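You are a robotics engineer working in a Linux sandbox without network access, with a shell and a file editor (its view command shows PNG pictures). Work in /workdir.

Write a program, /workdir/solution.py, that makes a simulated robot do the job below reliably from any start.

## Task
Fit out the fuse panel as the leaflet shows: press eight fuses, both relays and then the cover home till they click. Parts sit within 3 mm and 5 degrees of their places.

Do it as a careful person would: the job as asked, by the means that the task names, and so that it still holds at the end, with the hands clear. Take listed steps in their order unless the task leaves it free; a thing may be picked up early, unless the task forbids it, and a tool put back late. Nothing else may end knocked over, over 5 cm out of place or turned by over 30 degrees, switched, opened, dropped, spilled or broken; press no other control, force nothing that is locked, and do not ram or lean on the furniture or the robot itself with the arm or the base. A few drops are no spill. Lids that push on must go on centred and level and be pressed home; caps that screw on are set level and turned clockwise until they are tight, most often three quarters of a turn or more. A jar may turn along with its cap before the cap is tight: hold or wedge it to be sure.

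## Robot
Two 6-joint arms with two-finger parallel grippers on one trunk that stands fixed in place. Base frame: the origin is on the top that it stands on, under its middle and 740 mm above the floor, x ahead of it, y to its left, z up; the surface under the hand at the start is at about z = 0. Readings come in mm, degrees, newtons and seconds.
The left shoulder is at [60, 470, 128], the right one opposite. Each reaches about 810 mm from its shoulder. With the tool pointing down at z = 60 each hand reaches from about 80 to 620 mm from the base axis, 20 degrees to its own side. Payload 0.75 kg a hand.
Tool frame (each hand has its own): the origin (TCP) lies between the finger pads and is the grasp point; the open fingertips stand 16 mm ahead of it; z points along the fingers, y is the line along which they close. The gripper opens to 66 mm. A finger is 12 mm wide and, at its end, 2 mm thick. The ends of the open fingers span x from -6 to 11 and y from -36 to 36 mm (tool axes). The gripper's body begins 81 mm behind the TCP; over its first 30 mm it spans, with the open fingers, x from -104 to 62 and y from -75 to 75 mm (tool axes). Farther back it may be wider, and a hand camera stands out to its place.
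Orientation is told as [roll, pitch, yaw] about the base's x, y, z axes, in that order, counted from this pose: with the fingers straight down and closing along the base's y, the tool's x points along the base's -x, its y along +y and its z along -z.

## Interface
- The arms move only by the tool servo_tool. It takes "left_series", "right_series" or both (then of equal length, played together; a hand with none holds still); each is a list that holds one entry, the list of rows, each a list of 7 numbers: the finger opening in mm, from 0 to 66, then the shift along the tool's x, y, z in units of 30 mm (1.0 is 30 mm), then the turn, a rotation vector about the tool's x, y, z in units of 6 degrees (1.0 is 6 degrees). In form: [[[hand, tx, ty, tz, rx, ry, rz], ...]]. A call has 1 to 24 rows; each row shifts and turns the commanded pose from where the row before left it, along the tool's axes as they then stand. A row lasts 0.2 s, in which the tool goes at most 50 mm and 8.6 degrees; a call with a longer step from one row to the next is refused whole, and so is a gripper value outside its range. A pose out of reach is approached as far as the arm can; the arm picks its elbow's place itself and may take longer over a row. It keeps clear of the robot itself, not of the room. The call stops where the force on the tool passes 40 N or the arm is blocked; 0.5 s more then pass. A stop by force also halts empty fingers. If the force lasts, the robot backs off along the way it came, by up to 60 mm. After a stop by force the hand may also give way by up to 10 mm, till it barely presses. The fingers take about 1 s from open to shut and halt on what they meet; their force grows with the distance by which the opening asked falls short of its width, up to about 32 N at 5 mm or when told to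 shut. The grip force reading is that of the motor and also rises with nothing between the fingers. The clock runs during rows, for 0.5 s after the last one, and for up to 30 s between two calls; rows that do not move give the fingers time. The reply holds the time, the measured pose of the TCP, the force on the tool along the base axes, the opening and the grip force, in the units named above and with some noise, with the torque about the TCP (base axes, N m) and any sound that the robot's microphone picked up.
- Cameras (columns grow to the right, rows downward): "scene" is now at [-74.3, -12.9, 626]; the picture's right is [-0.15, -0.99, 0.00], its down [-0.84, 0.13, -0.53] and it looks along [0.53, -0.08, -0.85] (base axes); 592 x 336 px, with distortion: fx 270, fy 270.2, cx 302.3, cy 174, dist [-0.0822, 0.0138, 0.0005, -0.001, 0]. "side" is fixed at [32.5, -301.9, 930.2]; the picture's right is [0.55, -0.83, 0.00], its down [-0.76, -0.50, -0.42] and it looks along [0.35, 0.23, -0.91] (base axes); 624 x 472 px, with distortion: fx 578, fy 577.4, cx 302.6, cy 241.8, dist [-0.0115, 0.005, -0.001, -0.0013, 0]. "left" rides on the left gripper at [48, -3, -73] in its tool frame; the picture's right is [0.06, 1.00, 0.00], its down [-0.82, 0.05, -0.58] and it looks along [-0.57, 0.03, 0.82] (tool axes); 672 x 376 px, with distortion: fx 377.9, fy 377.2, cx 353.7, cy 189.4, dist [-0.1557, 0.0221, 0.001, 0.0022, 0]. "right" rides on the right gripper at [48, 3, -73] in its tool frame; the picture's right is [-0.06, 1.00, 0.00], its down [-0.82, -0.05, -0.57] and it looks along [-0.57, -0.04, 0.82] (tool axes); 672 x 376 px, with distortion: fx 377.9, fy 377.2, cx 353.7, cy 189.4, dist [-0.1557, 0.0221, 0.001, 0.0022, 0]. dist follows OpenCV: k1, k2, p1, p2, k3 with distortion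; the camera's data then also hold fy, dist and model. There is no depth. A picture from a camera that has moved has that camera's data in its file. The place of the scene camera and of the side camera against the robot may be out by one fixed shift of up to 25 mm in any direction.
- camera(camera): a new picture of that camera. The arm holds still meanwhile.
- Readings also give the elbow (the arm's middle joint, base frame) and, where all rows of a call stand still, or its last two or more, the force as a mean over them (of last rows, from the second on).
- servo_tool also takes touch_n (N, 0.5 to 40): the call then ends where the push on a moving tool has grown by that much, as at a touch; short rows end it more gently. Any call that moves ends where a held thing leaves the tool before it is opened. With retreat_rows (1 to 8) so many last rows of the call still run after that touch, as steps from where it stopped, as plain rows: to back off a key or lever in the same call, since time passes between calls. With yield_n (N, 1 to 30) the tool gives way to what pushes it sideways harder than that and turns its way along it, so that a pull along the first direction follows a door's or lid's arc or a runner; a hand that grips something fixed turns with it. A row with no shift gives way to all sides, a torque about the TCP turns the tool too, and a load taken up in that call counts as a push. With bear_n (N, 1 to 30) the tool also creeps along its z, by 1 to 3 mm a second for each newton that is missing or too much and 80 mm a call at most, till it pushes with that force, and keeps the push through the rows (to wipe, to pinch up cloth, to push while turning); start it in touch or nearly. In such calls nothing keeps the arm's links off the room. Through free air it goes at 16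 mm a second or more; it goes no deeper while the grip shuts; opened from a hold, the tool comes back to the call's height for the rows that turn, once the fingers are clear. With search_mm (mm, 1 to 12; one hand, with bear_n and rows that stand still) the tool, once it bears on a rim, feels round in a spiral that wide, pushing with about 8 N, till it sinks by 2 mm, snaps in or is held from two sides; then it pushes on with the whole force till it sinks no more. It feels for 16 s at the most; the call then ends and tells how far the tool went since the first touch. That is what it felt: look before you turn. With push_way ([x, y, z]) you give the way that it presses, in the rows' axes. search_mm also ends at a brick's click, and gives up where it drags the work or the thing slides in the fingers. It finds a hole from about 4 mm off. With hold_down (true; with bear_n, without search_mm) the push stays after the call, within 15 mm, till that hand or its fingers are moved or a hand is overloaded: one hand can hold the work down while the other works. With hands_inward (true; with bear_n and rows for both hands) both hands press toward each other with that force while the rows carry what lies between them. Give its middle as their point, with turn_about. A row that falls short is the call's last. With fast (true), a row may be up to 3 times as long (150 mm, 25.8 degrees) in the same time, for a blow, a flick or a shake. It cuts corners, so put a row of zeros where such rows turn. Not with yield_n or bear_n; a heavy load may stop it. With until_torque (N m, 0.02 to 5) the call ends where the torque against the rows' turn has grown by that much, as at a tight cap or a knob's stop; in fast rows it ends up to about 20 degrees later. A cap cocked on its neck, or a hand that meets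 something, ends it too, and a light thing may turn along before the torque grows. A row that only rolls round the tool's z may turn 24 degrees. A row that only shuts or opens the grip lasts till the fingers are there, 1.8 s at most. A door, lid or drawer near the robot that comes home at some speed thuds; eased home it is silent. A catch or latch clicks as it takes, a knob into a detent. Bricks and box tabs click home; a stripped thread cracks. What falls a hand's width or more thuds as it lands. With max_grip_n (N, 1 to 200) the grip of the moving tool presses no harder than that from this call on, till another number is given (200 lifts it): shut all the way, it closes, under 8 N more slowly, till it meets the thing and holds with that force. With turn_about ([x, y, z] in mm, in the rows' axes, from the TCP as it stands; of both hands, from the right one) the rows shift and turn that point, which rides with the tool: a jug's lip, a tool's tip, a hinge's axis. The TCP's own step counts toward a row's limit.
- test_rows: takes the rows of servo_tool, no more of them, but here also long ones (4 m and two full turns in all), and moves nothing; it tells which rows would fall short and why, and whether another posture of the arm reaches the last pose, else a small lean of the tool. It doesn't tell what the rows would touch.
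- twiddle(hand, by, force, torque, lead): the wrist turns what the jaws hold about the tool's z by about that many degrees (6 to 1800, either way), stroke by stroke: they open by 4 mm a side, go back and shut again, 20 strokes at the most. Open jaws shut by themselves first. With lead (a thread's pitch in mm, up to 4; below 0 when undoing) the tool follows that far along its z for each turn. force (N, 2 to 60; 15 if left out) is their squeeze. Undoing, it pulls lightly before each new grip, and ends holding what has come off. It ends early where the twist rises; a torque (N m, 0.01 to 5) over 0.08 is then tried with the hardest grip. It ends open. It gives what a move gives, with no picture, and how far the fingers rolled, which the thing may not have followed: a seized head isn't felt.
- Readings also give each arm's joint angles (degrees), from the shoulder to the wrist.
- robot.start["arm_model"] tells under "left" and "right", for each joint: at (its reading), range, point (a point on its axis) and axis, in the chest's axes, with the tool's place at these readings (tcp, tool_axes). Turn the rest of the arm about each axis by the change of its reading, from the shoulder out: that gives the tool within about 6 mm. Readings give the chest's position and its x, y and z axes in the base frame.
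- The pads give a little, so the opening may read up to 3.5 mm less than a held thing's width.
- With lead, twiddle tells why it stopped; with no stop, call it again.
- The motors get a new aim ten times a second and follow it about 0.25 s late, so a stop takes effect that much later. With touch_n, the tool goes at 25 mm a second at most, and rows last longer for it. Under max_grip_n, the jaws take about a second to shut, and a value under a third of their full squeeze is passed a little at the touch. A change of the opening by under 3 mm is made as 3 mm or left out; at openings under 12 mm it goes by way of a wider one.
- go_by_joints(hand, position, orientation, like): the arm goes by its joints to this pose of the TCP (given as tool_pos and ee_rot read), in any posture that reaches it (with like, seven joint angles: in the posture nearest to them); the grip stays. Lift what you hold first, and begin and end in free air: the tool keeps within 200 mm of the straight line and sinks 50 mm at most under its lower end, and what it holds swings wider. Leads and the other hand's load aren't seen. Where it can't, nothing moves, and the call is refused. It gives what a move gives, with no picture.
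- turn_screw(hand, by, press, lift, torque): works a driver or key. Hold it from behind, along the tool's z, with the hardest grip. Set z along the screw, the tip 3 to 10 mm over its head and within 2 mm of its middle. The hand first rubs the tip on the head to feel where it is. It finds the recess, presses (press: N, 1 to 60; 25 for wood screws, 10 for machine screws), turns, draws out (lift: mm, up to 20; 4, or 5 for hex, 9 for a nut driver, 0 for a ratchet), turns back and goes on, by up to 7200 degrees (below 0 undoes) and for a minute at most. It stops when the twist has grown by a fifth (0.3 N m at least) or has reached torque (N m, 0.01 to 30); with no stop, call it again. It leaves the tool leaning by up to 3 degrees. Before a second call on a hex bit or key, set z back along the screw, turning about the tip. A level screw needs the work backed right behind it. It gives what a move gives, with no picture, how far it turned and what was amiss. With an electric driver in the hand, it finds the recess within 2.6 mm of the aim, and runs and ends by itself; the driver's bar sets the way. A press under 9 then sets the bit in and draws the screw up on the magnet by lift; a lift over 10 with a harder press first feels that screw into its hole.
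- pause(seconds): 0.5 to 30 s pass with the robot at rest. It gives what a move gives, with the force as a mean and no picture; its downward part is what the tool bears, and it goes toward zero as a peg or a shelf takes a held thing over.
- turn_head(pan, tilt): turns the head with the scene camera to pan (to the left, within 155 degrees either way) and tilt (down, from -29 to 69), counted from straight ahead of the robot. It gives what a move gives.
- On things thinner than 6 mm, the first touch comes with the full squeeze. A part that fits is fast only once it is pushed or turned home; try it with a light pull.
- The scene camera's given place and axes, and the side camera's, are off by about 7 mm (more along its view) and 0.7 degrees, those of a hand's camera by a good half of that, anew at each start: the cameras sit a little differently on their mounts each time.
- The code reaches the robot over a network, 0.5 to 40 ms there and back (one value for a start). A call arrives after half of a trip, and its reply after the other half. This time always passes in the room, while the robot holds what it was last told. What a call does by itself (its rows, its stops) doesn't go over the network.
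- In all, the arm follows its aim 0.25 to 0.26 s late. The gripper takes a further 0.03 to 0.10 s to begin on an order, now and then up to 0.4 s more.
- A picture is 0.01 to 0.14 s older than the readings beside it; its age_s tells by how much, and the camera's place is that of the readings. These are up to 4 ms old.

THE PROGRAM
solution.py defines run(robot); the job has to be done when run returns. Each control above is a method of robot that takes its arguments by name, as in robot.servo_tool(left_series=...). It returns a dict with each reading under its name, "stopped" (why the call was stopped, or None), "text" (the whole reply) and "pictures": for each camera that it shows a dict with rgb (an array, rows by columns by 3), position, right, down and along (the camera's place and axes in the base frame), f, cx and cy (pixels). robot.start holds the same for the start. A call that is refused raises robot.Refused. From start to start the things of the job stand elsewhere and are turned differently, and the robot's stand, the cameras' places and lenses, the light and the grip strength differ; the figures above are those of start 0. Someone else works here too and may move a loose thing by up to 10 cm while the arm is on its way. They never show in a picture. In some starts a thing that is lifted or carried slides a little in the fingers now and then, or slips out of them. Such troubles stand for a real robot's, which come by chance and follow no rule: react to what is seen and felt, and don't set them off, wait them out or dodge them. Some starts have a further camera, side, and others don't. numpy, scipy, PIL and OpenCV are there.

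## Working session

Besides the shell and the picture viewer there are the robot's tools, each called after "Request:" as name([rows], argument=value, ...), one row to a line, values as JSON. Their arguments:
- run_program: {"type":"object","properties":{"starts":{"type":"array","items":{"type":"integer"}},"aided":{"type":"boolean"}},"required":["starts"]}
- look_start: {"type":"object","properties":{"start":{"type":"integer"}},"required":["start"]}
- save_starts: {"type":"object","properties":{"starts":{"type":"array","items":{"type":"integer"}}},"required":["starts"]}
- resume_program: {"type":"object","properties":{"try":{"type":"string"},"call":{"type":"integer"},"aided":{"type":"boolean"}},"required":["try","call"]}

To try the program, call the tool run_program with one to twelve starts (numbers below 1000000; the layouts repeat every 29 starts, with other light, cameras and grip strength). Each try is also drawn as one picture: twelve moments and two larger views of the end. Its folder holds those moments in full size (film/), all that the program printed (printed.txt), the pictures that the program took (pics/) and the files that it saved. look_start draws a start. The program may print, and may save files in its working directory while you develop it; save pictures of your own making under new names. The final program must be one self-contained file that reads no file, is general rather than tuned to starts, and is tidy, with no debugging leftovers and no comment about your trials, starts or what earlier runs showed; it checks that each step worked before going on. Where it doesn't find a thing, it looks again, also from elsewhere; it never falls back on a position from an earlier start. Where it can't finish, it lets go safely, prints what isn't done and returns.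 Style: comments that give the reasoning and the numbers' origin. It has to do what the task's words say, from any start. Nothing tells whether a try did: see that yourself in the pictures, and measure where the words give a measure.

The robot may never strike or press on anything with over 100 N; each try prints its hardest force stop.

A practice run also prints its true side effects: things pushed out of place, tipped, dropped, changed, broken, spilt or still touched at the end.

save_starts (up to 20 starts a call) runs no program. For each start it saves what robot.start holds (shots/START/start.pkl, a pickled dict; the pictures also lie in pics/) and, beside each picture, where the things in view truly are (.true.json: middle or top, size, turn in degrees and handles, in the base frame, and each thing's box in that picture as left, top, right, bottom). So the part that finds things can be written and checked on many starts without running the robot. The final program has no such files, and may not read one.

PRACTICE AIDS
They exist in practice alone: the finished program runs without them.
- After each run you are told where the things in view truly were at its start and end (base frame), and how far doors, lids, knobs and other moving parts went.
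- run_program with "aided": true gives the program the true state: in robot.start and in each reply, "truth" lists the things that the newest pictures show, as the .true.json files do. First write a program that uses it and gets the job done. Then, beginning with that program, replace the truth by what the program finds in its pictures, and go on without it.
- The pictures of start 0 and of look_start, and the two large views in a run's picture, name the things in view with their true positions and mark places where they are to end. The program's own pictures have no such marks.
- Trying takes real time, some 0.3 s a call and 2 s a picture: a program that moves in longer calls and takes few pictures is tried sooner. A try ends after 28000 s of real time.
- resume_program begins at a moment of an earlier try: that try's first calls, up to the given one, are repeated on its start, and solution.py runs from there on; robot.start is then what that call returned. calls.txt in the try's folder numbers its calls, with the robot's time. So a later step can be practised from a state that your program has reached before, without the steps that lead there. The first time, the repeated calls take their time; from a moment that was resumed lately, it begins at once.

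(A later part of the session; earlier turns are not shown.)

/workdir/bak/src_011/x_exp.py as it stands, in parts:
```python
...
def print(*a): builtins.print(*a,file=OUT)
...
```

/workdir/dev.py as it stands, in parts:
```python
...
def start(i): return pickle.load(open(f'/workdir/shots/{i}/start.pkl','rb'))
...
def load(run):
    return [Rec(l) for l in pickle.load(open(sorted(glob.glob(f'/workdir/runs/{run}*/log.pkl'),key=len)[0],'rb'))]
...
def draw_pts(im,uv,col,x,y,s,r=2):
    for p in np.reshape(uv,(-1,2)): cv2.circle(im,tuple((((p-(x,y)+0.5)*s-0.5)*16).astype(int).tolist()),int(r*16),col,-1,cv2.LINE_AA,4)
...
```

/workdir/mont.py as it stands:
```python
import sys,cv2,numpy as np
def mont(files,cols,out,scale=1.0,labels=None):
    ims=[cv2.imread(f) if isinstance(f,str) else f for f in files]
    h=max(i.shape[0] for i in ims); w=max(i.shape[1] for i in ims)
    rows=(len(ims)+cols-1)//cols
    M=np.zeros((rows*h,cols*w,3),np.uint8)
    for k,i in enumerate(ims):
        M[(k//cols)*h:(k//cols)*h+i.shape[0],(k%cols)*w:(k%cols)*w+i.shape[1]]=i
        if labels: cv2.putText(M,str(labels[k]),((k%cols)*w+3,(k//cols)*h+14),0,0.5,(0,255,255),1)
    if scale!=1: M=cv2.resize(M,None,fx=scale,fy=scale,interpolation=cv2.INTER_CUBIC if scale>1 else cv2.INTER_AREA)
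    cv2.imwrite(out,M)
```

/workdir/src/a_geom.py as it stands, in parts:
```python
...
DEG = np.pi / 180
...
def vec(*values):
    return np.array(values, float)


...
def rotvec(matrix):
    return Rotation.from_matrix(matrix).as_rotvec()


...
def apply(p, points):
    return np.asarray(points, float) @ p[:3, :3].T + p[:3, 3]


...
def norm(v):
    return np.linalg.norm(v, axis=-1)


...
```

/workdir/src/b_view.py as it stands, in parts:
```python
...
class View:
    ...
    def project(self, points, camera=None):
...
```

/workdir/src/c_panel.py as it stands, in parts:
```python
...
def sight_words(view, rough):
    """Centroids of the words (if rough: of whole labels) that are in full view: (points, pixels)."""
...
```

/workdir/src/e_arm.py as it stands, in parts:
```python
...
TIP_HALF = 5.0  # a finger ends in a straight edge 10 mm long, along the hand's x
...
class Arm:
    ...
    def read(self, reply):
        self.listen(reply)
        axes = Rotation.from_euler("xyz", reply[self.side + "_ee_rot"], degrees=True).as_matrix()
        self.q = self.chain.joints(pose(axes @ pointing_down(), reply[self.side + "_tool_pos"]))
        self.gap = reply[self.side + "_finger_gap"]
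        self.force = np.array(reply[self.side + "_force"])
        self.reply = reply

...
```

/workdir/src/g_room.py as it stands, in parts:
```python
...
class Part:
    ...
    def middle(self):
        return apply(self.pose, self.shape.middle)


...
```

```bash
cd /workdir && python3 - <<'E'
import glob,re,collections
import numpy as np
def nums(s): return [float(x) for x in re.findall(r'-?\d+\.?\d*(?:e-?\d+)?',s)]
for d in sorted(glob.glob('runs/0[234]*')):
    if int(d[5:8])<23: continue
    try: L=open(d+'/out.txt').read().splitlines()
    except: continue
    cur=None; z=collections.defaultdict(list); sb=collections.Counter()
    for l in L:
        w=l.split()
        if len(w)<2: continue
        if w[1]=='fetch': cur='F'+('r' if ' right ' in l else 'l')
        if w[1]=='take': cur='T'+('r' if ' right ' in l else 'l')
        if w[1]=='DRAG': cur='D'
        if w[1]=='sunk' and cur: z[cur].append(nums(l)[3])
        if w[1]=='SETBACK':
            for k in ('landed','nothing','no longer there','force','not go into'):
                if k in l: sb[k]+=1
    if sum(len(v) for v in z.values())>8 and (sb or max(z['Fr']+z['Fl']+[0])>1.2): print(d[5:],' '.join('%s %.1f/%.1f'%(k,np.median(v),max(v)) for k,v in sorted(z.items()) if v),dict(sb))
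E
```

```text
023_start20 Fr -0.2/8.8 Tr -0.7/0.3 {'landed': 1}
023_start30 Fl 0.2/0.2 Fr -0.0/0.7 Tl 0.3/0.3 Tr -0.4/0.5 {'no longer there': 1}
023_start42 Fr 0.1/0.5 Tr -0.7/0.3 {'no longer there': 1}
023_start64 Fl -0.8/-0.8 Fr -0.4/4.9 Tl -0.3/-0.2 Tr 0.2/0.5 {'landed': 1, 'no longer there': 1, 'nothing': 1}
024_start37 D 1.8/2.0 Fl -0.6/-0.1 Fr -0.0/0.4 Tr -0.7/0.4 {'no longer there': 1}
025_start33 Fr -0.1/0.3 Tl 0.7/0.7 Tr -0.5/0.2 {'nothing': 1}
025_start40 Fl -0.3/-0.3 Fr -0.1/1.4 Tr -0.5/0.2 {'no longer there': 1}
025_start45 Fr -0.2/0.5 Tl -0.9/-0.9 Tr -0.4/0.2 {'no longer there': 1}
025_start46 Fl -1.1/-0.6 Fr 0.3/6.4 Tl -0.6/-0.6 Tr -0.4/0.3 {'landed': 1}
025_start70 Fl -0.3/-0.1 Fr 0.0/0.4 Tl -1.2/-1.2 Tr -0.7/0.5 {'nothing': 1}
028_start105 Fl 3.6/9.2 Fr -0.1/0.5 Tr 0.2/0.3 {'nothing': 1, 'landed': 6, 'no longer there': 1}
028_start106 Fl -0.6/-0.6 Fr 0.1/0.4 Tl -0.5/-0.5 Tr 1.9/3.3 {'landed': 1}
028_start114 Fl -0.8/-0.8 Fr 0.3/0.8 Tr -0.2/0.4 {'nothing': 1}
028_start87 Fl 3.9/7.4 Fr -0.3/0.5 Tl 0.2/0.9 Tr -0.1/0.3 {'landed': 1}
031_start100 Fr -0.5/1.3 Tr -0.2/0.2 {'force': 1, 'no longer there': 1}
031_start106 Fr -0.5/-0.1 Tr 4.1/4.2 {'no longer there': 1, 'landed': 9}
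032_start105 Fl 1.1/3.2 Fr -0.7/-0.5 Tr 0.1/0.4 {'landed': 1}
032_start64 Fr -0.4/-0.0 Tr -0.1/0.1 {'nothing': 1}
033_start118 Fr 0.2/0.4 Tr -0.1/0.3 {'no longer there': 1}
033_start121 Fr -0.0/0.5 Tr -0.3/0.4 {'no longer there': 1}
033_start122 Fl 0.2/0.2 Fr 0.3/1.0 Tl 0.2/0.3 Tr -0.2/0.5 {'nothing': 1}
033_start123 D 1.9/1.9 Fr -0.2/0.8 Tr -0.2/11.1 {'nothing': 2, 'no longer there': 1, 'landed': 1}
033_start124 Fl 0.0/0.4 Fr 0.3/1.4 Tl -0.6/-0.6 Tr -0.3/0.4 {'no longer there': 1}
033_start125 Fl -0.5/-0.5 Fr 0.0/0.5 Tl -0.1/-0.1 Tr -0.3/0.2 {'no longer there': 1}
033_start126 Fl -0.1/-0.1 Fr -0.8/0.5 Tr 0.3/21.8 {'landed': 11}
034_start123 Fr -0.3/0.3 Tr -0.2/0.0 {'no longer there': 2}
035_start119 D 1.1/1.1 Fl -0.2/-0.2 Fr -0.1/0.5 Tl -0.1/-0.1 Tr -0.1/0.2 {'force': 1}
035_start120 Fl -1.5/-1.5 Fr -0.3/0.2 Tl 0.2/0.2 Tr -0.7/0.2 {'no longer there': 1, 'force': 2}
037_start134 Fl -0.1/0.0 Fr -0.4/1.3 Tr -0.4/0.3 {'no longer there': 1}
042_start134 Fl 0.4/11.3 Fr -0.2/0.3 Tr -0.1/0.4 {'nothing': 1, 'landed': 1}
044_start141 Fl -0.8/-0.8 Fr 0.3/0.7 Tr -0.4/0.3 {'nothing': 1}
044_start146 Fl -1.1/-0.3 Fr 0.8/9.9 Tr -0.1/0.5 {'landed': 1, 'no longer there': 1}
044_start148 D 5.7/6.4 Fl 0.0/0.1 Fr 2.5/4.5 Tr 1.2/1.5 {'landed': 14, 'not go into': 2}
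044_start151 Fl 0.6/1.2 Fr 0.1/0.4 Tl 0.5/0.5 Tr -0.2/0.5 {'force': 4, 'no longer there': 5}
```

```bash
cd /workdir && cat dev.py; cat show.py; cat src/b_view.py; grep -h " tips " runs/0[34]*/out.txt | awk '{print $3}' | sort | uniq -c
```

```text
import glob,pickle,time,json,sys
for _f in sorted(glob.glob('/workdir/src/[a-v]_*.py')): exec(compile(open(_f).read(),_f,'exec'))
from mont import mont
np.set_printoptions(precision=2,suppress=True,linewidth=200)
def start(i): return pickle.load(open(f'/workdir/shots/{i}/start.pkl','rb'))
def bgr(v,g=1.0): return (255*(np.clip(v.rgb[...,::-1],0,255)/255)**g).astype(np.uint8).copy()
class Rec(dict):
    def __missing__(l,k):
        if k!='v': raise KeyError(k)
        v=View.__new__(View); v.__dict__.update(l['view']); v.rgb,v.clear=[(cv2.imdecode(a,-1) if a.ndim==1 or a.shape[1]==1 else a).astype(np.float32) for a in (v.rgb,v.clear)]; v.tone=v.rgb/np.float32(v.__dict__.get('grey',128))
        return v
def load(run):
    return [Rec(l) for l in pickle.load(open(sorted(glob.glob(f'/workdir/runs/{run}*/log.pkl'),key=len)[0],'rb'))]
def crop(v,x,y,w,h,s,g=0.7):
    return cv2.resize(bgr(v,g)[y:y+h,x:x+w],None,fx=s,fy=s,interpolation=cv2.INTER_CUBIC)
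import itertools
def draw_box(im,v,P,lo,hi,col,x,y,s,cam=None):
    C=np.array(list(itertools.product(*zip(lo,hi))),float)
    for a,b in itertools.combinations(range(8),2):
        if bin(a^b).count('1')==1:
            uv=(v.project(apply(P,np.linspace(C[a],C[b],8)),cam)-(x,y)+0.5)*s-0.5
            cv2.polylines(im,[(uv*16).astype(np.int32)],False,col,1,cv2.LINE_AA,4)
def draw_pts(im,uv,col,x,y,s,r=2):
    for p in np.reshape(uv,(-1,2)): cv2.circle(im,tuple((((p-(x,y)+0.5)*s-0.5)*16).astype(int).tolist()),int(r*16),col,-1,cv2.LINE_AA,4)
def draw_mask(im,v,x,y,s):
    for c in cv2.findContours((v.clear<0.5).astype(np.uint8),cv2.RETR_LIST,cv2.CHAIN_APPROX_NONE)[0]:
        cv2.polylines(im,[((c[:,0]-(x,y)+0.5)*s).astype(np.int32)],True,(255,0,255),1)
RUNS=[r.split('/')[-1] for r in sorted(glob.glob('/workdir/runs/01[45]_*'))]
KINDS=('green','orange','blue','red','yellow','brown','relay')
def truth_of(log):
    T=[l for l in log if l['kind']=='truth'][0]; toW=inv(flat_pose(355,T['py'],0)); room=Room(inv(toW)); parts=[]; found={}
    for t in T['things']:
        c=apply(toW,t['centre']); n=t['name'].split()[0]
        if n in KINDS: parts.append((n,c,t))
        if t['name']=='fuse holder': room.holder=flat_pose(*c[:2],(t['yaw']+90)*DEG)
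        if n=='clear': room.cover=flat_pose(*c[:2],t['yaw']*DEG)
        if n=='leaflet' and abs(c[1])<200: room.leaflet=flat_pose(*c[:2],(t['yaw']+90)*DEG)@pose(place=(-96.5,0,0))
    return room,parts
VERB=[0]
dbg=lambda *a:VERB[0] and print('   ',*a)
TAG=['']
def note(**k): pass
def crops():
    D=pickle.load(open('/tmp/ins.pkl','rb'))
    for d in D:
        v=View.__new__(View); v.__dict__.update(d['view']); v.rgb=v.rgb.astype(np.float32); v.clear=v.clear.astype(np.float32); v.tone=v.rgb/np.float32(v.grey); d['v']=v
    return D
def unsnap(s):
    a,r=s; room=Room(np.eye(4)); room.__dict__.update(r); room.parts=[]
    for n,p,h in r['parts']: room.parts.append(Part(n,p)); room.parts[-1].home=h
    arm=Arm.__new__(Arm); arm.__dict__.update(a); arm.chain=Chain.__new__(Chain); arm.chain.__dict__.update(a['chain']); arm.room=room
    arm.held=COVER if a['held']=='cover' else None if a['held'] is None else room.parts[a['held']]
    return arm,room
from dev import *
# show.py run t0 t1 [zoom] : pictures between two times, with the fitted part drawn in
run,t0,t1=sys.argv[1],float(sys.argv[2]),float(sys.argv[3]); z=float(sys.argv[4]) if len(sys.argv)>4 else 0; tags=sys.argv[5:]
ims=[]
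for l in load(run):
    if l['kind']=='pic' and t0<=l['t']<=t1 and (not tags or l['tag'] in tags):
        v=l['v']; v.pose=l.get('fitted',v.pose); x,y,w,h,s=0,0,672,376,0.66
        if z:
            c=v.project(apply(l['part'],(6,0,0))) if 'part' in l else vec(336,150); w=h=int(330/z); x,y=np.clip(c-w/2,0,(672-w,376-h)).astype(int); s=z
        im=crop(v,x,y,w,h,s,0.7)
        if 'part' in l: draw_box(im,v,l['part'],*shape_of(l['name']).body.T,(0,255,255),x,y,s)
        if 'cover' in l: draw_box(im,v,l['cover'],*np.array(COVER).T,(0,255,255),x,y,s); draw_box(im,v,l['cover'],*np.array(COVER_HANDLE).T,(0,255,255),x,y,s)
        if l['tag'] in('ins','poke','fit') and not z: draw_mask(im,v,x,y,s); draw_pts(im,v.project(np.c_[WORDS[:,:2],np.full(20,40)]),(0,0,255),x,y,s,1.5)
        cv2.putText(im,'%s %.0f %s'%(l['tag'],l['t'],l['side'][0]),(3,12),0,.45,(0,255,0)); ims.append(im)
mont(ims[:16 if z else 12],4 if z else 3,'v/a.png')


# ---------------------------------------------------------------- pictures

class View:
    """A picture, its lens, and the camera's pose: `given` by the robot, `pose` as best known."""

    def __init__(self, picture):
        self.rgb = picture["rgb"].astype(np.float32)
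        self.focal = vec(picture["f"], picture["fy"])
        self.middle = vec(picture["cx"], picture["cy"])
        self.dist = np.array(picture["dist"], float)
        axes = np.column_stack([picture[key] for key in ("right", "down", "along")])
        self.given = self.pose = pose(rot(rotvec(axes)), picture["position"])
        self.tone = None  # the picture in units of the bare table's colour
        self.clear = np.ones(self.rgb.shape[:2], np.float32)  # 0 where the fingers hide the scene

    def project(self, points, camera=None):
        local = apply(inv(self.pose if camera is None else camera), points)
        depth = np.maximum(local[..., 2], 1e-3)
        x, y = local[..., 0] / depth, local[..., 1] / depth
        r2 = np.minimum(x * x + y * y, 2.5)  # beyond the picture's corners the lens model folds back
        k1, k2, p1, p2, k3 = self.dist
        radial = 1 + r2 * (k1 + r2 * (k2 + r2 * k3))
        bent = np.stack([x * radial + 2 * p1 * x * y + p2 * (r2 + 2 * x * x),
                         y * radial + 2 * p2 * x * y + p1 * (r2 + 2 * y * y)], -1)
        return np.clip(bent * self.focal + self.middle, -9999, 9999)

    def rays(self, pixels):
        """Lines of sight in the camera's axes, of depth 1."""
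        bent = (np.asarray(pixels, float) - self.middle) / self.focal
        flat = cv2.undistortPointsIter(bent.reshape(-1, 1, 2), np.eye(3), self.dist, None, None,
                                       (cv2.TERM_CRITERIA_COUNT, 30, 0))[:, 0]
        return np.c_[flat, np.ones(len(flat))].reshape(bent.shape[:-1] + (3,))

    def hit(self, pixels, height):
        rays = self.rays(pixels) @ self.pose[:3, :3].T
        return self.pose[:3, 3] + rays * ((height - self.pose[2, 3]) / rays[..., 2:])

    def shows(self, pixels):
        """Which of a list of pixels lie in the picture and beside the fingers."""
        return read_at(self.clear, pixels[None])[0] > 0.99 if len(pixels) else np.zeros(0, bool)

    def sample(self, image, points):
        """An image of this view's size, read at a grid of points in the room; 0 outside the picture."""
        return read_at(image, self.project(points))


def read_at(image, pixels):
    return cv2.remap(image, pixels.astype(np.float32), None, cv2.INTER_LINEAR)


def grid(x_span, y_span, step, height):
    """Points of a level plane: rows go along x, columns along y."""
    x, y = np.meshgrid(np.arange(x_span[0], x_span[1] + step / 2, step),
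                       np.arange(y_span[0], y_span[1] + step / 2, step), indexing="ij")
    return np.stack([x, y, np.full(x.shape, float(height))], -1)


def within(points, centre, half):
    return (np.abs(points[..., :len(half)] - centre) <= half).all(-1)
    122 True
```

```bash
cd /workdir && cat src/c_panel.py
```

```text
# ---------------------------------------------------------------- the panel
# The panel is screwed down, so it serves as the frame of the room: the origin is on the table
# under its middle, x points away from the robot, y to the left. All sizes were measured in
# rectified pictures.

PLATE_TOP = 40.0
PLATE, TIER, BOARD = vec(51, 94), vec(57, 100), vec(72, 118)  # half sizes of its three steps
FAR, NEAR = 30.0, -17.0  # x of the two rows of sockets

# The leaflet's steps 2 to 4 in its order: the part and the middle of its socket.
SOCKETS = [("green", FAR, -27), ("orange", FAR, 6), ("blue", FAR, 39), ("red", FAR, 72),
           ("blue", NEAR, -27), ("red", NEAR, 6), ("yellow", NEAR, 39), ("brown", NEAR, 72),
           ("relay", FAR, -68), ("relay", NEAR, -68)]

# The white words by the sockets are sharp landmarks: x and y of the ink's centroid, y of the
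# word's middle, and its length. All are 7 mm high, and each pair of rows is one label.
WORDS = np.array([
    (21.22, 72.67, 72.4, 17.8), (12.89, 72.37, 72.4, 13.0),  # PUMP 10 A
    (21.02, 39.52, 39.4, 21.1), (12.92, 39.55, 39.5, 13.0),  # FRIDGE 15 A
    (20.97, 6.34, 6.3, 17.3), (12.79, 6.43, 6.4, 9.6),  # HOOD 5 A
    (20.87, -26.89, -26.8, 16.5), (12.84, -26.62, -26.8, 13.8),  # SLIDE 30 A
    (16.65, -67.72, -68.0, 17.9), (8.19, -67.41, -68.0, 18.6),  # PUMP RELAY
    (-26.21, 71.98, 72.3, 21.3), (-34.50, 71.96, 72.4, 14.5),  # LIGHTS 7.5 A
    (-25.90, 39.56, 39.3, 14.5), (-34.52, 39.95, 39.6, 13.9),  # STEP 20 A
    (-26.20, 6.19, 6.4, 10.9), (-34.45, 6.29, 6.3, 13.1),  # FAN 10 A
    (-26.15, -26.76, -26.7, 22.5), (-34.45, -26.76, -26.8, 13.0),  # HEATER 15 A
    (-30.44, -67.79, -68.0, 14.5), (-38.74, -67.36, -68.0, 18.6)])  # STEP RELAY


def match_panel(view, x_span, y_span, yaws, scales=(1.0,)):
    """Lay the picture flat and slide a drawing of the ten labels over its small bright spots.

    Returns the correlation, the panel's pose and the scale at which it fits best.
    """
    step, half = 2.0, vec(56, 100)
    stencil = grid(*np.c_[-half, half], step, PLATE_TOP)
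    area = grid(x_span + half[0] * vec(-1, 1), y_span + half[1] * vec(-1, 1), step, PLATE_TOP)
    light = view.sample(cv2.GaussianBlur(view.rgb.min(2), (0, 0), 0.8), area) + 8
    ground = cv2.morphologyEx(light, cv2.MORPH_OPEN, np.ones((11, 11)))  # 22 mm: higher than a label
    ink = np.clip(np.log(light / ground), 0, 0.7) * (view.sample(view.clear, area) > 0.99)
    best = 0.0, np.eye(4), 1.0
    for yaw in yaws:
        for scale in scales:
            local = stencil @ rot(Z * yaw) / scale
            drawing = np.any([within(local, (x, y), (4, length / 2)) for x, _, y, length in WORDS], axis=0)
            scores = cv2.matchTemplate(ink, cv2.GaussianBlur(np.float32(drawing), (0, 0), 1), cv2.TM_CCOEFF_NORMED)
            row, column = np.unravel_index(scores.argmax(), scores.shape)
            if scores.max() > best[0]:
                best = scores.max(), flat_pose(x_span[0] + row * step, y_span[0] + column * step, yaw), scale
    return best


def sight_words(view, rough):
    """Centroids of the words (if rough: of whole labels) that are in full view: (points, pixels)."""
    white = view.rgb.min(2)  # coloured fuses are dark in their weakest channel
    points, pixels = [], []
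    for words in WORDS.reshape(-1, 2 if rough else 1, 4):
        x, y = np.average(words[:, :2], axis=0, weights=words[:, 3])
        half = vec(np.ptp(words[:, 0]) / 2 + 3.5, words[:, 3].max() / 2)
        middle = vec(words[:, 0].mean(), words[0, 2])
        reach = half + (vec(6, 5) if rough else vec(0.6, 2))  # lines are 1.2 apart, labels over 10
        window = grid(*np.c_[middle - reach, middle + reach], 0.25, PLATE_TOP)
        if view.sample(view.clear, window)[within(window, middle, half + 0.5)].min() < 0.99:
            continue
        patch = view.sample(white, window) * (view.sample(view.clear, window) > 0.99)
        ground, peak = np.percentile(patch[patch > 0], (15, 97))
        ink = np.clip((patch - ground) / (peak - ground + 1) - 0.2, 0, 0.6)
        inked = window[ink > 0.25][:, :2]
        # A word that is partly hidden, or has something bright beside it, has the wrong size.
        if peak < 1.35 * ground or not len(inked) or np.abs(np.ptp(inked, axis=0) - 2 * half).max() > (4 if rough else 1.3):
            continue
        points.append((x, y, PLATE_TOP))
        pixels.append(view.project(np.average(window.reshape(-1, 3), axis=0, weights=ink.ravel())))
    return np.reshape(points, (-1, 3)), np.reshape(pixels, (-1, 2))


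def fit_camera(view, doubt, passes):
    """Correct view.pose by the words, given its doubt (mm, radians). Returns how many words agree."""
    before, spread = view.pose, np.repeat(doubt, 3)
    for rough in passes:
        points, pixels = sight_words(view, rough)
        if not len(points):
            return 0
        # In pixels: the picture's grain, and 0.15 mm for uneven light on the word.
        noise = np.hypot(0.3, 0.15 * view.focal[0] / norm(points - before[:3, 3])) * (5 if rough else 1)

        def residuals(step):
            return np.r_[((view.project(points, nudged(before, step)) - pixels) / noise[:, None]).ravel(), step / spread]

        steps, soft = np.repeat((0.05, 2e-4), 3), np.r_[np.full(pixels.size, 2), np.full(6, np.inf)]
        start = solve(residuals, difference(before, view.pose), steps, 2)
        view.pose = nudged(before, solve(residuals, start, steps, soft=soft))
    return int((norm(view.project(points) - pixels) < 3.3 * noise).sum())


def lock_on(view):
    """Find the camera's pose from the panel when it may be off by several cm and degrees."""
    _, seen, scale = match_panel(view, (-70, 70), (-70, 70), np.arange(-9, 10, 3) * DEG, (0.92, 0.96, 1, 1.04, 1.08))
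    view.pose = inv(seen) @ view.pose
    view.pose[:3, 3] = (view.pose[:3, 3] - Z * PLATE_TOP) / scale + Z * PLATE_TOP
    return fit_camera(view, (30, 6 * DEG), (True, True, True, False, False))
```

```bash
cd /workdir && python3 - <<'E'
from dev import *
import re
L=load('044_start148')
P=[l for l in L if l['kind']=='pic' and l['tag']=='cal']
ims=[]
for side in ('right','left'):
    Q=[l for l in P if l['side']==side]
    tips=[l for l in L if l['kind']=='pic' and l['side']==side][-1]['tips']
    b=np.max([l['v'].rgb.mean(2) for l in Q],0); v=Q[-1]['v']
    print(side,v.focal,v.middle,v.dist,[round(l['gap'],1) for l in Q]); print(tips[:3,3], rotvec(tips[:3,:3])/DEG)
    for way in (-1,1):
        c=v.project(apply(tips,(TIP_HALF,way*33,0)),np.eye(4)); x,y=(c-40).astype(int)
        for src in (b,v.rgb.mean(2)):
            im=cv2.cvtColor(cv2.resize((255*(src[y:y+80,x:x+80]/255)**.6).astype(np.uint8),None,fx=4,fy=4,interpolation=cv2.INTER_CUBIC),cv2.COLOR_GRAY2BGR)
            draw_pts(im,v.project(apply(tips,[(TIP_HALF,way*33,0),(-TIP_HALF,way*33,0)]),np.eye(4)),(0,0,255),x,y,4); ims.append(im)
mont(ims,4,'v/a.png')
E
grep -h " tips " runs/04[4]*/out.txt runs/037*/out.txt | cut -c1-50 | paste - - 
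```

```text
right [377.9 377.2] [353.7 189.4] [-0.16  0.02  0.    0.    0.  ] [66.1, 66.1, 66.1, 66.1, 66.1, 66.1, 66.1, 66.1]
[  0.58 -18.3  104.34] [ 26.97  28.58 -90.11]
left [377.9 377.2] [353.7 189.4] [-0.16  0.02  0.    0.    0.  ] [66.1, 66.1, 66.1, 66.1, 66.1, 66.1, 66.1, 66.1]
[ -2.28 -12.09 100.64] [ 28.07  26.47 -83.54]
51 tips True [ 3.8  -0.34 13.51] res [0.78 0.52 0.	107 tips True [ 3.26  0.71 15.71] res [0.13 0.56 0
50 tips True [ 1.91 -0.71 16.83] res [0.86 0.65 1.	96 tips True [ 3.52  0.17 14.77] res [0.64 0.76 0.
52 tips True [ 3.16 -0.82 15.02] res [0.95 0.71 0.	108 tips True [ 3.97  0.01 14.5 ] res [0.68 0.37 0
53 tips True [ 3.26 -0.1  14.03] res [0.71 3.6  5.	102 tips True [ 4.02 -0.06 14.88] res [0.67 0.32 0
57 tips True [ 2.9   0.26 16.48] res [0.62 0.66 0.	112 tips True [ 3.92  0.08 15.07] res [0.3  0.61 0
50 tips True [ 2.07 -1.66 16.33] res [0.5  1.19 1.	97 tips True [ 2.25  0.45 16.06] res [0.86 1.03 0.
58 tips True [ 2.94 -1.07 14.87] res [1.19 0.73 0.	104 tips True [ 2.99  0.31 15.5 ] res [0.78 1.11 0
54 tips True [ 2.86  0.28 16.01] res [0.89 1.82 0.	113 tips True [-0.81  0.89 15.39] res [1.   0.42 0
58 tips True [ 2.15 -1.23 16.14] res [0.39 1.15 0.	105 tips True [ 3.31  0.36 15.12] res [1.41 0.73 1
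58 tips True [ 3.11 -0.86 14.82] res [0.75 0.53 0.	110 tips True [ 4.1  -0.33 14.21] res [1.11 1.11 0
83 tips True [-1.86  0.07 18.79] res [0.76 0.89 8.	148 tips True [ 3.89 -0.4  15.04] res [0.99 1.49 0
56 tips True [ 3.03 -0.62 15.56] res [0.44 0.13 0.	113 tips True [ 3.22  0.56 15.46] res [0.14 0.91 0
52 tips True [ 3.24 -0.05 15.08] res [0.37 0.32 0.	99 tips True [ 4.04 -0.27 14.54] res [0.51 0.96 0.
51 tips True [ 3.7  -1.41 12.79] res [0.96 0.51 0.	100 tips True [ 3.73  0.58 14.56] res [0.92 1.07 0
52 tips True [ 3.23 -0.91 15.39] res [0.47 0.24 0.	102 tips True [ 3.49  0.65 14.6 ] res [1.64 0.15 0
59 tips True [ 2.31 -1.33 16.  ] res [0.77 0.79 0.	122 tips True [ 4.3  -0.65 13.5 ] res [2.32 0.96 0
50 tips True [ 3.06 -0.72 14.92] res [0.53 0.75 0.	98 tips True [ 4.17 -0.14 15.28] res [0.58 1.22 0.
51 tips True [ 3.08 -0.32 16.7 ] res [0.83 0.67 0.	96 tips True [ 2.64 -0.21 15.98] res [0.57 1.53 0.
58 tips True [ 2.5  -1.38 15.23] res [0.31 0.75 0.	119 tips True [ 3.72 -0.15 14.76] res [0.85 0.67 0
58 tips True [ 2.32 -1.15 16.59] res [0.36 0.86 0.	105 tips True [ 3.71 -0.07 15.26] res [0.81 0.53 0
57 tips True [ 2.74 -0.37 16.74] res [0.76 0.76 0.	119 tips True [ 3.61  0.38 15.86] res [0.18 1.36 0
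48 tips True [ 3.01 -0.02 16.13] res [0.89 1.18 0.	101 tips True [ 3.98 -0.23 15.37] res [0.75 1.08 0
52 tips True [ 2.1  -0.47 17.55] res [0.69 1.06 0.	102 tips True [ 3.96 -0.15 14.11] res [0.83 0.96 0
50 tips True [ 3.61 -0.42 14.61] res [0.91 0.84 0.	106 tips True [ 3.35  0.89 15.6 ] res [0.1  0.2  0
```

View /workdir/v/a.png

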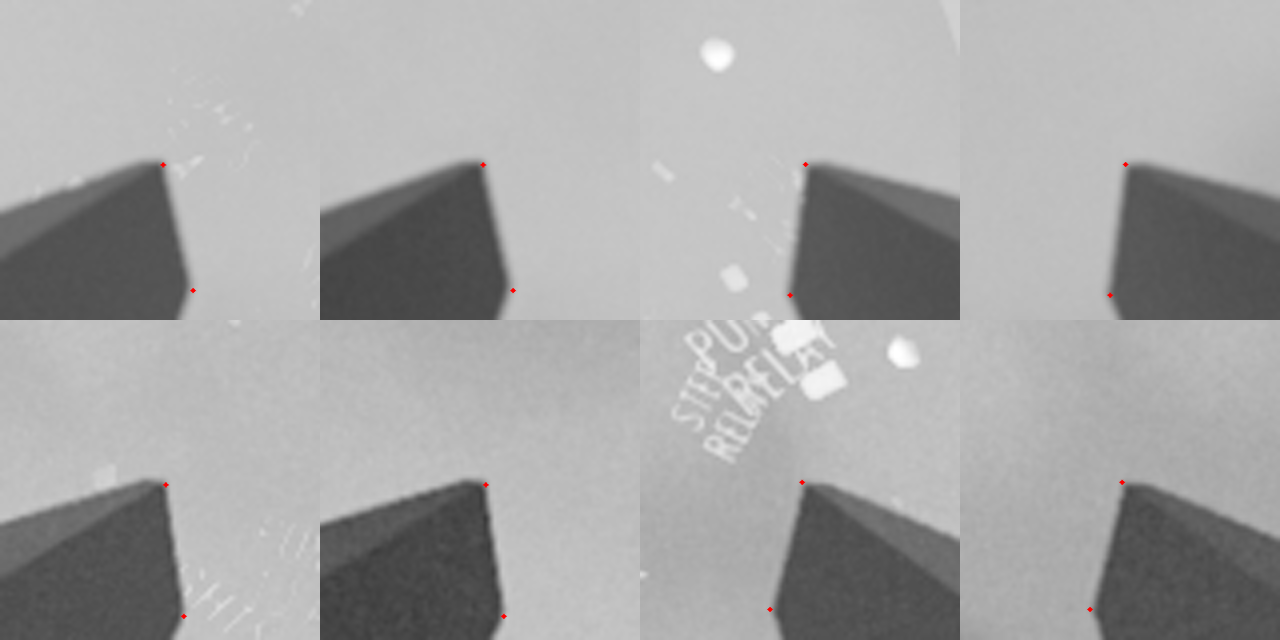

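```bash
cd /workdir && cat > st7.py <<'E'
from dev import *
import re
def nums(s): return [float(x) for x in re.findall(r'-?\d+\.?\d*(?:e-?\d+)?',s)]
for d in sorted(sum([glob.glob('runs/%s*'%r) for r in sys.argv[1:]],[])):
    L=load(d[5:]); out=d[5:]
    for side in ('right',):
        P=[l for l in L if l['kind']=='pic' and l['side']==side]; v=P[-1]['view']
        out+=' f %.0f tips %s'%(v['focal'][0],P[-1]['tips'][:3,3].round(1))
    T=open(d+'/out.txt').read().splitlines()
    out+=' tool %s'%nums([l for l in T if ' tips ' in l][1])[1:4]
    dz=[];g=[];side='r'
    for a,b in zip(T,T[1:]):
        w=b.split()
        if w[1:2]==['take']: side=w[-2][0]
        if side!='r': continue
        if w[1:2]==['down'] and ' true ' in a and len(nums(b))==8: dz.append(nums(a)[3]+0.0-nums(b)[4])
        if w[1:2]==['grip']: n=nums(b); g.append((n[4]-n[1],n[6]-n[3]))
    print(out,'true-believed %.1f'%np.median(dz) if dz else '', 'grip',np.median(g,0).round(1))
E
python3 st7.py 044 037
```

```text
037_start130 f 378 tips [ -0.2 -13.1  91.6] tool [4.04, -0.27, 14.54] true-believed 0.0 grip [ 0.2 -0.2]
037_start131 f 378 tips [  1.5 -16.4 102.2] tool [3.73, 0.58, 14.56] true-believed -0.2 grip [ 0.3 -0.3]
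037_start132 f 378 tips [ -2.5 -11.1  97.2] tool [3.49, 0.65, 14.6] true-believed 0.6 grip [-0.1 -0.4]
037_start133 f 378 tips [ -6.4 -16.9 107.8] tool [4.3, -0.65, 13.5] true-believed -0.2 grip [0.7 0.4]
037_start134 f 378 tips [  0.6 -15.  100.2] tool [4.17, -0.14, 15.28] true-believed 0.9 grip [-0.7 -0.2]
037_start135 f 378 tips [ -3.5 -13.9 105.4] tool [2.64, -0.21, 15.98] true-believed 0.7 grip [-0.4 -0.4]
037_start136 f 378 tips [ -3.9 -13.2  90.6] tool [3.72, -0.15, 14.76] true-believed 0.2 grip [-0.2  0.1]
037_start137 f 378 tips [ -6.1 -11.8 102.5] tool [3.71, -0.07, 15.26] true-believed -0.2 grip [-0.1 -0.3]
037_start138 f 378 tips [  1.4 -14.5  99.1] tool [3.61, 0.38, 15.86] true-believed -0.2 grip [ 0.1 -0.5]
037_start139 f 378 tips [ -1.5 -13.4 103.8] tool [3.98, -0.23, 15.37] true-believed 0.5 grip [-0.2 -0.1]
037_start140 f 378 tips [ -0.3 -20.5  95.7] tool [3.96, -0.15, 14.11] true-believed 0.5 grip [ 0.2 -0.1]
037_start141 f 378 tips [ -6.3 -15.2  99.9] tool [3.35, 0.89, 15.6] true-believed 0.9 grip [-0.4 -0.1]
044_start141 f 378 tips [ -6.2 -15.2 100. ] tool [3.26, 0.71, 15.71] true-believed 0.1 grip [ 0.3 -0.2]
044_start142 f 378 tips [ -2.3 -14.6 102.3] tool [3.52, 0.17, 14.77] true-believed 0.9 grip [-0.3  0. ]
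044_start143 f 378 tips [ -0.9 -15.8  96.7] tool [3.97, 0.01, 14.5] true-believed 0.9 grip [0.  0.3]
044_start144 f 378 tips [ -0.4 -15.1  99. ] tool [4.02, -0.06, 14.88] true-believed 0.2 grip [ 0.3 -0.3]
044_start145 f 378 tips [  0.6 -11.6 102.1] tool [3.92, 0.08, 15.07] true-believed -0.1 grip [ 0.3 -0.2]
044_start146 f 378 tips [ -0.1 -16.2 103.3] tool [2.25, 0.45, 16.06] true-believed 0.9 grip [-0.1 -0.2]
044_start147 f 378 tips [  0.1 -17.1 100.1] tool [2.99, 0.31, 15.5] true-believed 0.0 grip [ 0.1 -0.5]
044_start148 f 378 tips [  0.6 -18.3 104.3] tool [-0.81, 0.89, 15.39] true-believed 3.5 grip [-1.8  0.7]
044_start149 f 378 tips [ -4.6 -11.8  86.6] tool [3.31, 0.36, 15.12] true-believed 0.4 grip [-0.1 -0.2]
044_start150 f 378 tips [ -0.1 -14.   93.4] tool [4.1, -0.33, 14.21] true-believed 0.0 grip [-0.  -0.2]
044_start151 f 378 tips [  0.2 -12.8  89.2] tool [3.89, -0.4, 15.04] true-believed 0.6 grip [-0.1  0.1]
044_start152 f 378 tips [ -2.8 -15.7  95.6] tool [3.22, 0.56, 15.46] true-believed 0.2 grip [-0.1 -0.3]
```

```bash
cd /workdir && python3 - <<'E'
import re,numpy as np
def nums(s): return [float(x) for x in re.findall(r'-?\d+\.?\d*(?:e-?\d+)?',s)]
T=open('runs/044_start148/out.txt').read().splitlines()
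dz=[]
for a,b in zip(T,T[1:]):
    w=b.split()
    if w[1:2]==['down'] and ' true ' in a and len(nums(b))==8: dz.append(np.array(nums(a)[1:4])-nums(b)[2:5])
    elif w[1:2] in (['take'],['RESULT'],['SETBACK'],['fix'],['grip'],['sunk']) or 'refit take' in b or 'refit lift' in b:
        if dz: print('      true-believed',np.median(dz,0).round(1)); dz=[]
        if 1000<int(w[0])<1520 or int(w[0])>2200: print(b[:110])
E
```

```text
      true-believed [-0.2  0.4  3.4]
      true-believed [-1.4  1.8  3. ]
      true-believed [-0.6  0.5  3.4]
      true-believed [-0.8  0.7  4. ]
      true-believed [-1.   0.5  3.2]
      true-believed [-1.2  0.6  3.6]
      true-believed [-0.2 -0.5  0. ]
1005 take blue [-128.81  -29.93    2.46] right 45
1010   refit take [0.89] [-2.86  1.4   5.21 -1.07  0.24 -1.19]
1015   sunk [ 0.19 -0.34  1.1 ] [ -4.9 -11.3   9.7]
1018   refit lift [0.84] [-1.42 -0.03  0.95 -0.89  0.17  0.07]
1018   grip [4.34 0.   2.28] [2.27 0.11 3.01]
1026   fix 2 [ 1.52  1.35 -0.81 -0.25  0.16  0.03]
1030   fix 3 [ 0.47  0.52  3.06 -0.15  0.06  0.14]
      true-believed [-0.3  0.2  0.5]
1041   fix 4 [-0.04 -0.88 -0.74  0.59 -0.05 -0.5 ]
1041 RESULT blue 30.0 39
1056   sunk [-0.38  0.12  2.43] [0.7 0.  8.7]
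1082 take red [-127.36  -34.53    2.46] right 45
1091   refit take [0.9] [-4.94  5.42  4.92 -0.9   0.16  0.03]
1098   sunk [0.96 0.32 1.02] [ -4.  -10.6  10. ]
1100   refit lift [0.92] [-0.98  0.21  5.79  0.86  0.52  0.7 ]
1100   grip [4.34 0.   2.28] [-0.44 -0.35  6.64]
1108   fix 2 [ 1.15  0.79  3.01  0.1   0.08 -0.15]
1113   fix 3 [ 0.84  0.66 -0.3   0.15  0.05 -0.3 ]
      true-believed [-1.9 -0.3  5.4]
1126   fix 3 [ 0.1   0.28  0.21 -0.49 -0.    0.49]
      true-believed [-2.6 -0.1  6. ]
1135   fix 3 [ 0.02  0.77 -0.01 -0.38 -0.02  0.31]
      true-believed [-2.4  0.9  6.6]
1149   fix 2 [ 0.1  -0.33 -0.28  0.23 -0.02 -0.2 ]
      true-believed [-2.2  0.9  6. ]
1160   fix 3 [-0.15 -0.47  0.12  0.35 -0.01 -0.32]
      true-believed [-1.1 -0.1 10. ]
1170 SETBACK the part does not go into its socket
1195 SETBACK the part is not where it was left
1244 take red [-106.28  -21.96    2.46] right 45
1251   refit take [0.94] [-2.88  3.97  5.05 -0.49  0.45 -0.34]
1261   sunk [1.26 0.26 1.37] [2.4 2.8 5.6]
1263   refit lift [0.97] [-1.69 -0.04  1.2  -0.45  0.2   0.4 ]
1263   grip [4.34 0.   2.28] [2.59 0.08 3.25]
1272   fix 3 [ 0.8   0.9   3.6   0.17  0.06 -0.23]
1278   fix 3 [ 1.16  0.92 -1.   -0.05  0.   -0.1 ]
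      true-believed [ 0.3 -0.6  2.3]
1291   fix 4 [ 0.48 -0.76 -0.5   0.44  0.02 -0.39]
1291 RESULT red 30.0 72
1313   sunk [-0.27  0.78 -0.1 ] [-0.1 -2.2  3.6]
1338 take blue [-169.59   69.58    2.46] right 45
1351   refit take [0.88] [-4.16  2.5   4.48 -0.79  0.31  3.4 ]
1357   sunk [1.14 0.16 1.41] [ 1.  -3.2  9.8]
1360   refit lift [0.81] [-2.34  0.02  1.44 -0.39  0.11  1.4 ]
1360   grip [4.34 0.   2.28] [ 1.25 -0.01  3.  ]
1366   fix 10 [ 0.19  1.09  2.33 -0.05  0.13  0.18]
1369   fix 11 [0.   0.09 0.21 0.19 0.   0.07]
      true-believed [-0.6  0.3  4.5]
1382   fix 11 [ 0.08 -0.18 -0.4   0.02 -0.06 -0.01]
1382 RESULT blue -17.0 -27
1400   sunk [ 0.64 -0.81  3.84] [-0.5 -0.7 10.3]
1400 SETBACK the fingers landed on something
1445   sunk [-0.41  1.13  1.52] [-0.1  2.9  8.7]
1473 take red [-164.86   11.      2.46] right 48
1486   refit take [0.93] [-3.73  2.08  4.96 -0.76  0.14  2.3 ]
1491   sunk [0.09 0.46 1.13] [ 0.7 -0.4  8.4]
1494   refit lift [0.98] [-1.7  -0.12  1.39 -0.11  0.22  0.26]
1494   grip [4.18 0.   2.43] [2.38 0.13 3.19]
1500   fix 10 [ 0.5   0.62  2.96 -0.02  0.24  0.19]
1503   fix 12 [0.05 0.49 0.22 0.27 0.12 0.07]
      true-believed [-0.4 -0.4  4.2]
1515   fix 11 [-0.26 -0.47 -0.37 -0.23 -0.07 -0.02]
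1515 RESULT red -17.0 6
2207   sunk [-0.73 -0.05  0.13] [-9.7  9.6  1.3]
2228 take yellow [-193.29   12.62    2.46] right 50
2241   refit take [1.] [-4.93  1.92  5.05 -1.01  0.06 -0.46]
2245   sunk [ 0.26 -0.03  1.34] [-1.9 -5.8  8.1]
2248   refit lift [1.] [-1.81 -0.01  0.91 -0.53  0.09  0.24]
2248   grip [4.01 0.   2.57] [1.95 0.06 3.08]
2254   fix 5 [0.84 0.63 1.22 0.63 0.31 0.15]
2258   fix 11 [ 0.25  0.56  2.06 -0.21  0.1   0.13]
      true-believed [ 0.1 -0.4  4. ]
2269   fix 10 [-0.12 -0.13  0.19 -0.25  0.   -0.07]
2269 RESULT yellow -17.0 39
2269 take brown [-161.94 -111.04    2.46] right 50
2275   refit take [0.9] [-1.3   9.37  5.27 -0.67  0.39 -0.57]
2283   sunk [0.98 0.22 1.54] [ 1.9 -0.5  7.4]
2286   refit lift [1.] [-0.94 -0.16 -0.11  0.1   0.31  0.05]
2286   grip [4.01 0.   2.57] [3.78 0.15 3.28]
2294   fix 3 [ 0.65  0.96  3.56  0.35  0.2  -0.28]
2299   fix 9 [ 0.59 -0.15  0.15 -0.03  0.11  0.42]
      true-believed [ 0.1 -0.6  1.8]
2313   fix 5 [ 0.09  0.5   0.28  0.05  0.03 -0.01]
      true-believed [-1.1 -0.1  4.1]
2322   fix 8 [-0.42 -0.26 -0.6  -0.03 -0.07 -0.11]
2322 RESULT brown -17.0 72
2343   sunk [ 0.56 -0.42  2.47] [ 0.5 -0.3 11.7]
2372 take relay [-126.31  -33.83    7.5 ] right 45
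2380   refit take [1. 1.] [-4.81  3.3   5.6  -1.53  0.26  0.11]
2384   sunk [-0.2   0.29  0.35] [-2.9 -3.5  3. ]
2387   refit lift [1. 1.] [-0.69 -0.11 -0.6  -0.29  0.15  0.13]
2387   grip [9.54 0.   0.04] [ 9.8   0.11 -0.57]
2396   fix 2 [ 0.63  1.29  0.74 -0.1   0.13 -0.15]
2400   fix 3 [ 0.64  1.24  0.21 -0.5   0.05  0.36]
      true-believed [-0.   0.6 -1.8]
2411   fix 4 [ 0.1  -0.   -0.73 -0.13 -0.05  0.15]
2411 RESULT relay 30.0 -68
2427   sunk [0.09 0.05 1.59] [ 4.6  4.8 11.3]
2444 take relay [-129.94  -31.69    7.5 ] right 45
2453   refit take [1. 1.] [-4.46  5.32  5.54 -1.52  0.19 -0.2 ]
2459   sunk [ 0.14 -0.35  0.21] [1.8 1.2 2.7]
2461   refit lift [1. 1.] [-1.51 -0.16 -0.8  -0.06 -0.12  0.37]
2461   grip [9.54 0.   0.04] [ 8.65  0.14 -1.41]
2470   fix 8 [ 0.15  1.31  1.53 -0.01  0.1   0.12]
2473   fix 11 [-0.27  0.25  0.54  0.18 -0.01  0.02]
      true-believed [0.2 0.1 0. ]
2486   fix 7 [-0.1   0.01 -0.46  0.27 -0.01 -0.03]
2486 RESULT relay -17.0 -68
2520   sunk [ 0.49 -0.31 -0.08] [ 4.9 -5.6 -1.2]
2532   fix 6 [ 0.76 -0.57 -0.2  -0.02  0.05  0.28]
2534   fix 4 [ 0.2   0.08  0.56 -0.04  0.05  0.1 ]
2534   fix 4 [ 0.13 -0.1  -0.14 -0.01  0.01  0.05]
2549 RESULT cover
```

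```bash
cd /workdir && python3 show.py 044_start148 1005 1040 3 take lift ins up
```

```text
(no output)
```

View /workdir/v/a.png

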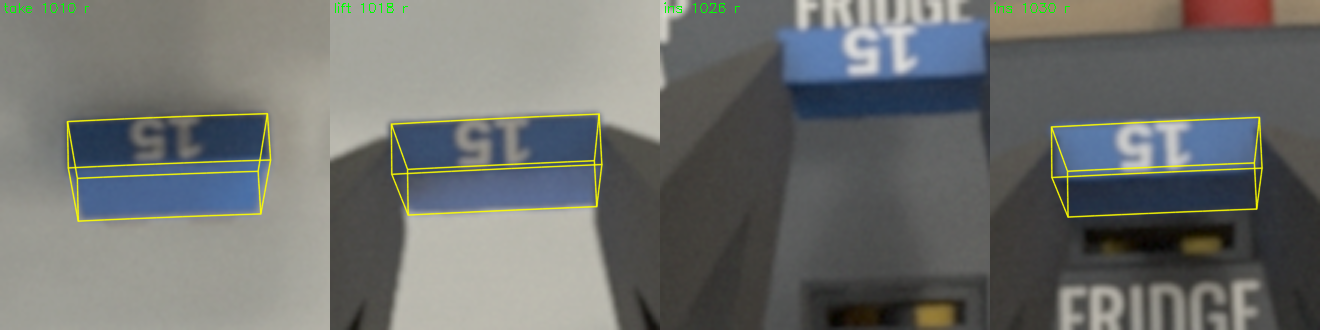

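```bash
cd /workdir && cat > st8.py <<'E'
from dev import *
for run in sys.argv[1:]:
    L=load(run)
    for side in ('right','left'):
        O,I=[],[]
        for l in L:
            if l['kind']=='pic' and l['side']==side and 'fitted' in l:
                v=l['v']; v.pose=l['fitted']; p,u=sight_words(v,False)
                if len(p)>=9:
                    e=norm(v.project(p)-u); k=e<2.5
                    if k.sum()>=9: O.append(np.float32(p[k]*vec(1,1,0))); I.append(np.float32(u[k]))
        if len(O)<4: continue
        K=np.array([[v.focal[0],0,v.middle[0]],[0,v.focal[1],v.middle[1]],[0,0,1]])
        base=cv2.CALIB_USE_INTRINSIC_GUESS|cv2.CALIB_FIX_ASPECT_RATIO|cv2.CALIB_FIX_K2|cv2.CALIB_FIX_K3|cv2.CALIB_FIX_TANGENT_DIST
        r0=cv2.calibrateCamera(O,I,(672,376),K.copy(),v.dist.copy(),flags=base|cv2.CALIB_FIX_K1|cv2.CALIB_FIX_FOCAL_LENGTH|cv2.CALIB_FIX_PRINCIPAL_POINT)[0]
        r,K2,d,*_,sd,_,_=cv2.calibrateCameraExtended(O,I,(672,376),K.copy(),v.dist.copy(),flags=base)
        print(run,side,len(O),'rms %.3f -> %.3f'%(r0,r),'f',K2[0,0].round(1),'c',K2[:2,2].round(1),'k1 %.3f'%d.ravel()[0],'sd',sd.ravel()[[0,2,3,4]].round(3))
E
python3 st8.py 044_start148 044_start147 044_start151 044_start146; python3 - <<'E'
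from dev import *
import os
for i in sorted(os.listdir('shots'),key=int)[:8]:
    s=start(i); print(i,[(k,p['f'],p['cx'],p['dist'][0]) for k,p in s['pictures'].items()])
E
```

```text
044_start148 right 18 rms 0.500 -> 0.488 f 378.3 c [349.9 187.7] k1 -0.151 sd [0.   3.09 1.9  0.01]
044_start148 left 9 rms 0.342 -> 0.337 f 382.3 c [349.7 193.6] k1 -0.154 sd [0.   2.95 3.15 0.  ]
044_start147 right 20 rms 0.355 -> 0.349 f 380.9 c [353.6 185.5] k1 -0.157 sd [0.   2.12 1.2  0.  ]
044_start147 left 7 rms 0.243 -> 0.232 f 373.5 c [348.7 188.4] k1 -0.143 sd [0.   1.85 1.89 0.01]
044_start151 right 18 rms 0.405 -> 0.393 f 381.1 c [347.3 189.6] k1 -0.155 sd [0.   2.17 1.05 0.  ]
044_start151 left 12 rms 0.264 -> 0.257 f 369.5 c [356.  188.7] k1 -0.150 sd [0.   1.64 1.24 0.  ]
044_start146 right 22 rms 0.422 -> 0.412 f 385.8 c [355.5 189.3] k1 -0.156 sd [0.   2.51 1.34 0.  ]
044_start146 left 7 rms 0.272 -> 0.265 f 375.9 c [353.  183.4] k1 -0.137 sd [0.   2.9  3.19 0.01]
0 [('scene', 270.0, 302.3, np.float64(-0.0822)), ('right', 377.9, 353.7, np.float64(-0.1557)), ('left', 377.9, 353.7, np.float64(-0.1557)), ('side', 578.0, 302.6, np.float64(-0.0115))]
1 [('scene', 304.4, 302.3, np.float64(-0.0822)), ('right', 377.9, 353.7, np.float64(-0.1557)), ('left', 377.9, 353.7, np.float64(-0.1557)), ('side', 636.4, 302.6, np.float64(-0.0115))]
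2 [('scene', 275.8, 302.3, np.float64(-0.0822)), ('right', 377.9, 353.7, np.float64(-0.1557)), ('left', 377.9, 353.7, np.float64(-0.1557)), ('side', 636.4, 302.6, np.float64(-0.0115))]
3 [('scene', 240.6, 302.3, np.float64(-0.0822)), ('right', 377.9, 353.7, np.float64(-0.1557)), ('left', 377.9, 353.7, np.float64(-0.1557)), ('side', 598.7, 302.6, np.float64(-0.0115))]
4 [('scene', 251.1, 302.3, np.float64(-0.0822)), ('right', 377.9, 353.7, np.float64(-0.1557)), ('left', 377.9, 353.7, np.float64(-0.1557)), ('side', 526.7, 302.6, np.float64(-0.0115))]
5 [('scene', 263.9, 302.3, np.float64(-0.0822)), ('right', 377.9, 353.7, np.float64(-0.1557)), ('left', 377.9, 353.7, np.float64(-0.1557)), ('side', 636.4, 302.6, np.float64(-0.0115))]
6 [('scene', 270.5, 302.3, np.float64(-0.0822)), ('right', 377.9, 353.7, np.float64(-0.1557)), ('left', 377.9, 353.7, np.float64(-0.1557)), ('side', 636.4, 302.6, np.float64(-0.0115))]
7 [('scene', 278.2, 302.3, np.float64(-0.0822)), ('right', 377.9, 353.7, np.float64(-0.1557)), ('left', 377.9, 353.7, np.float64(-0.1557)), ('side', 636.4, 302.6, np.float64(-0.0115))]
```

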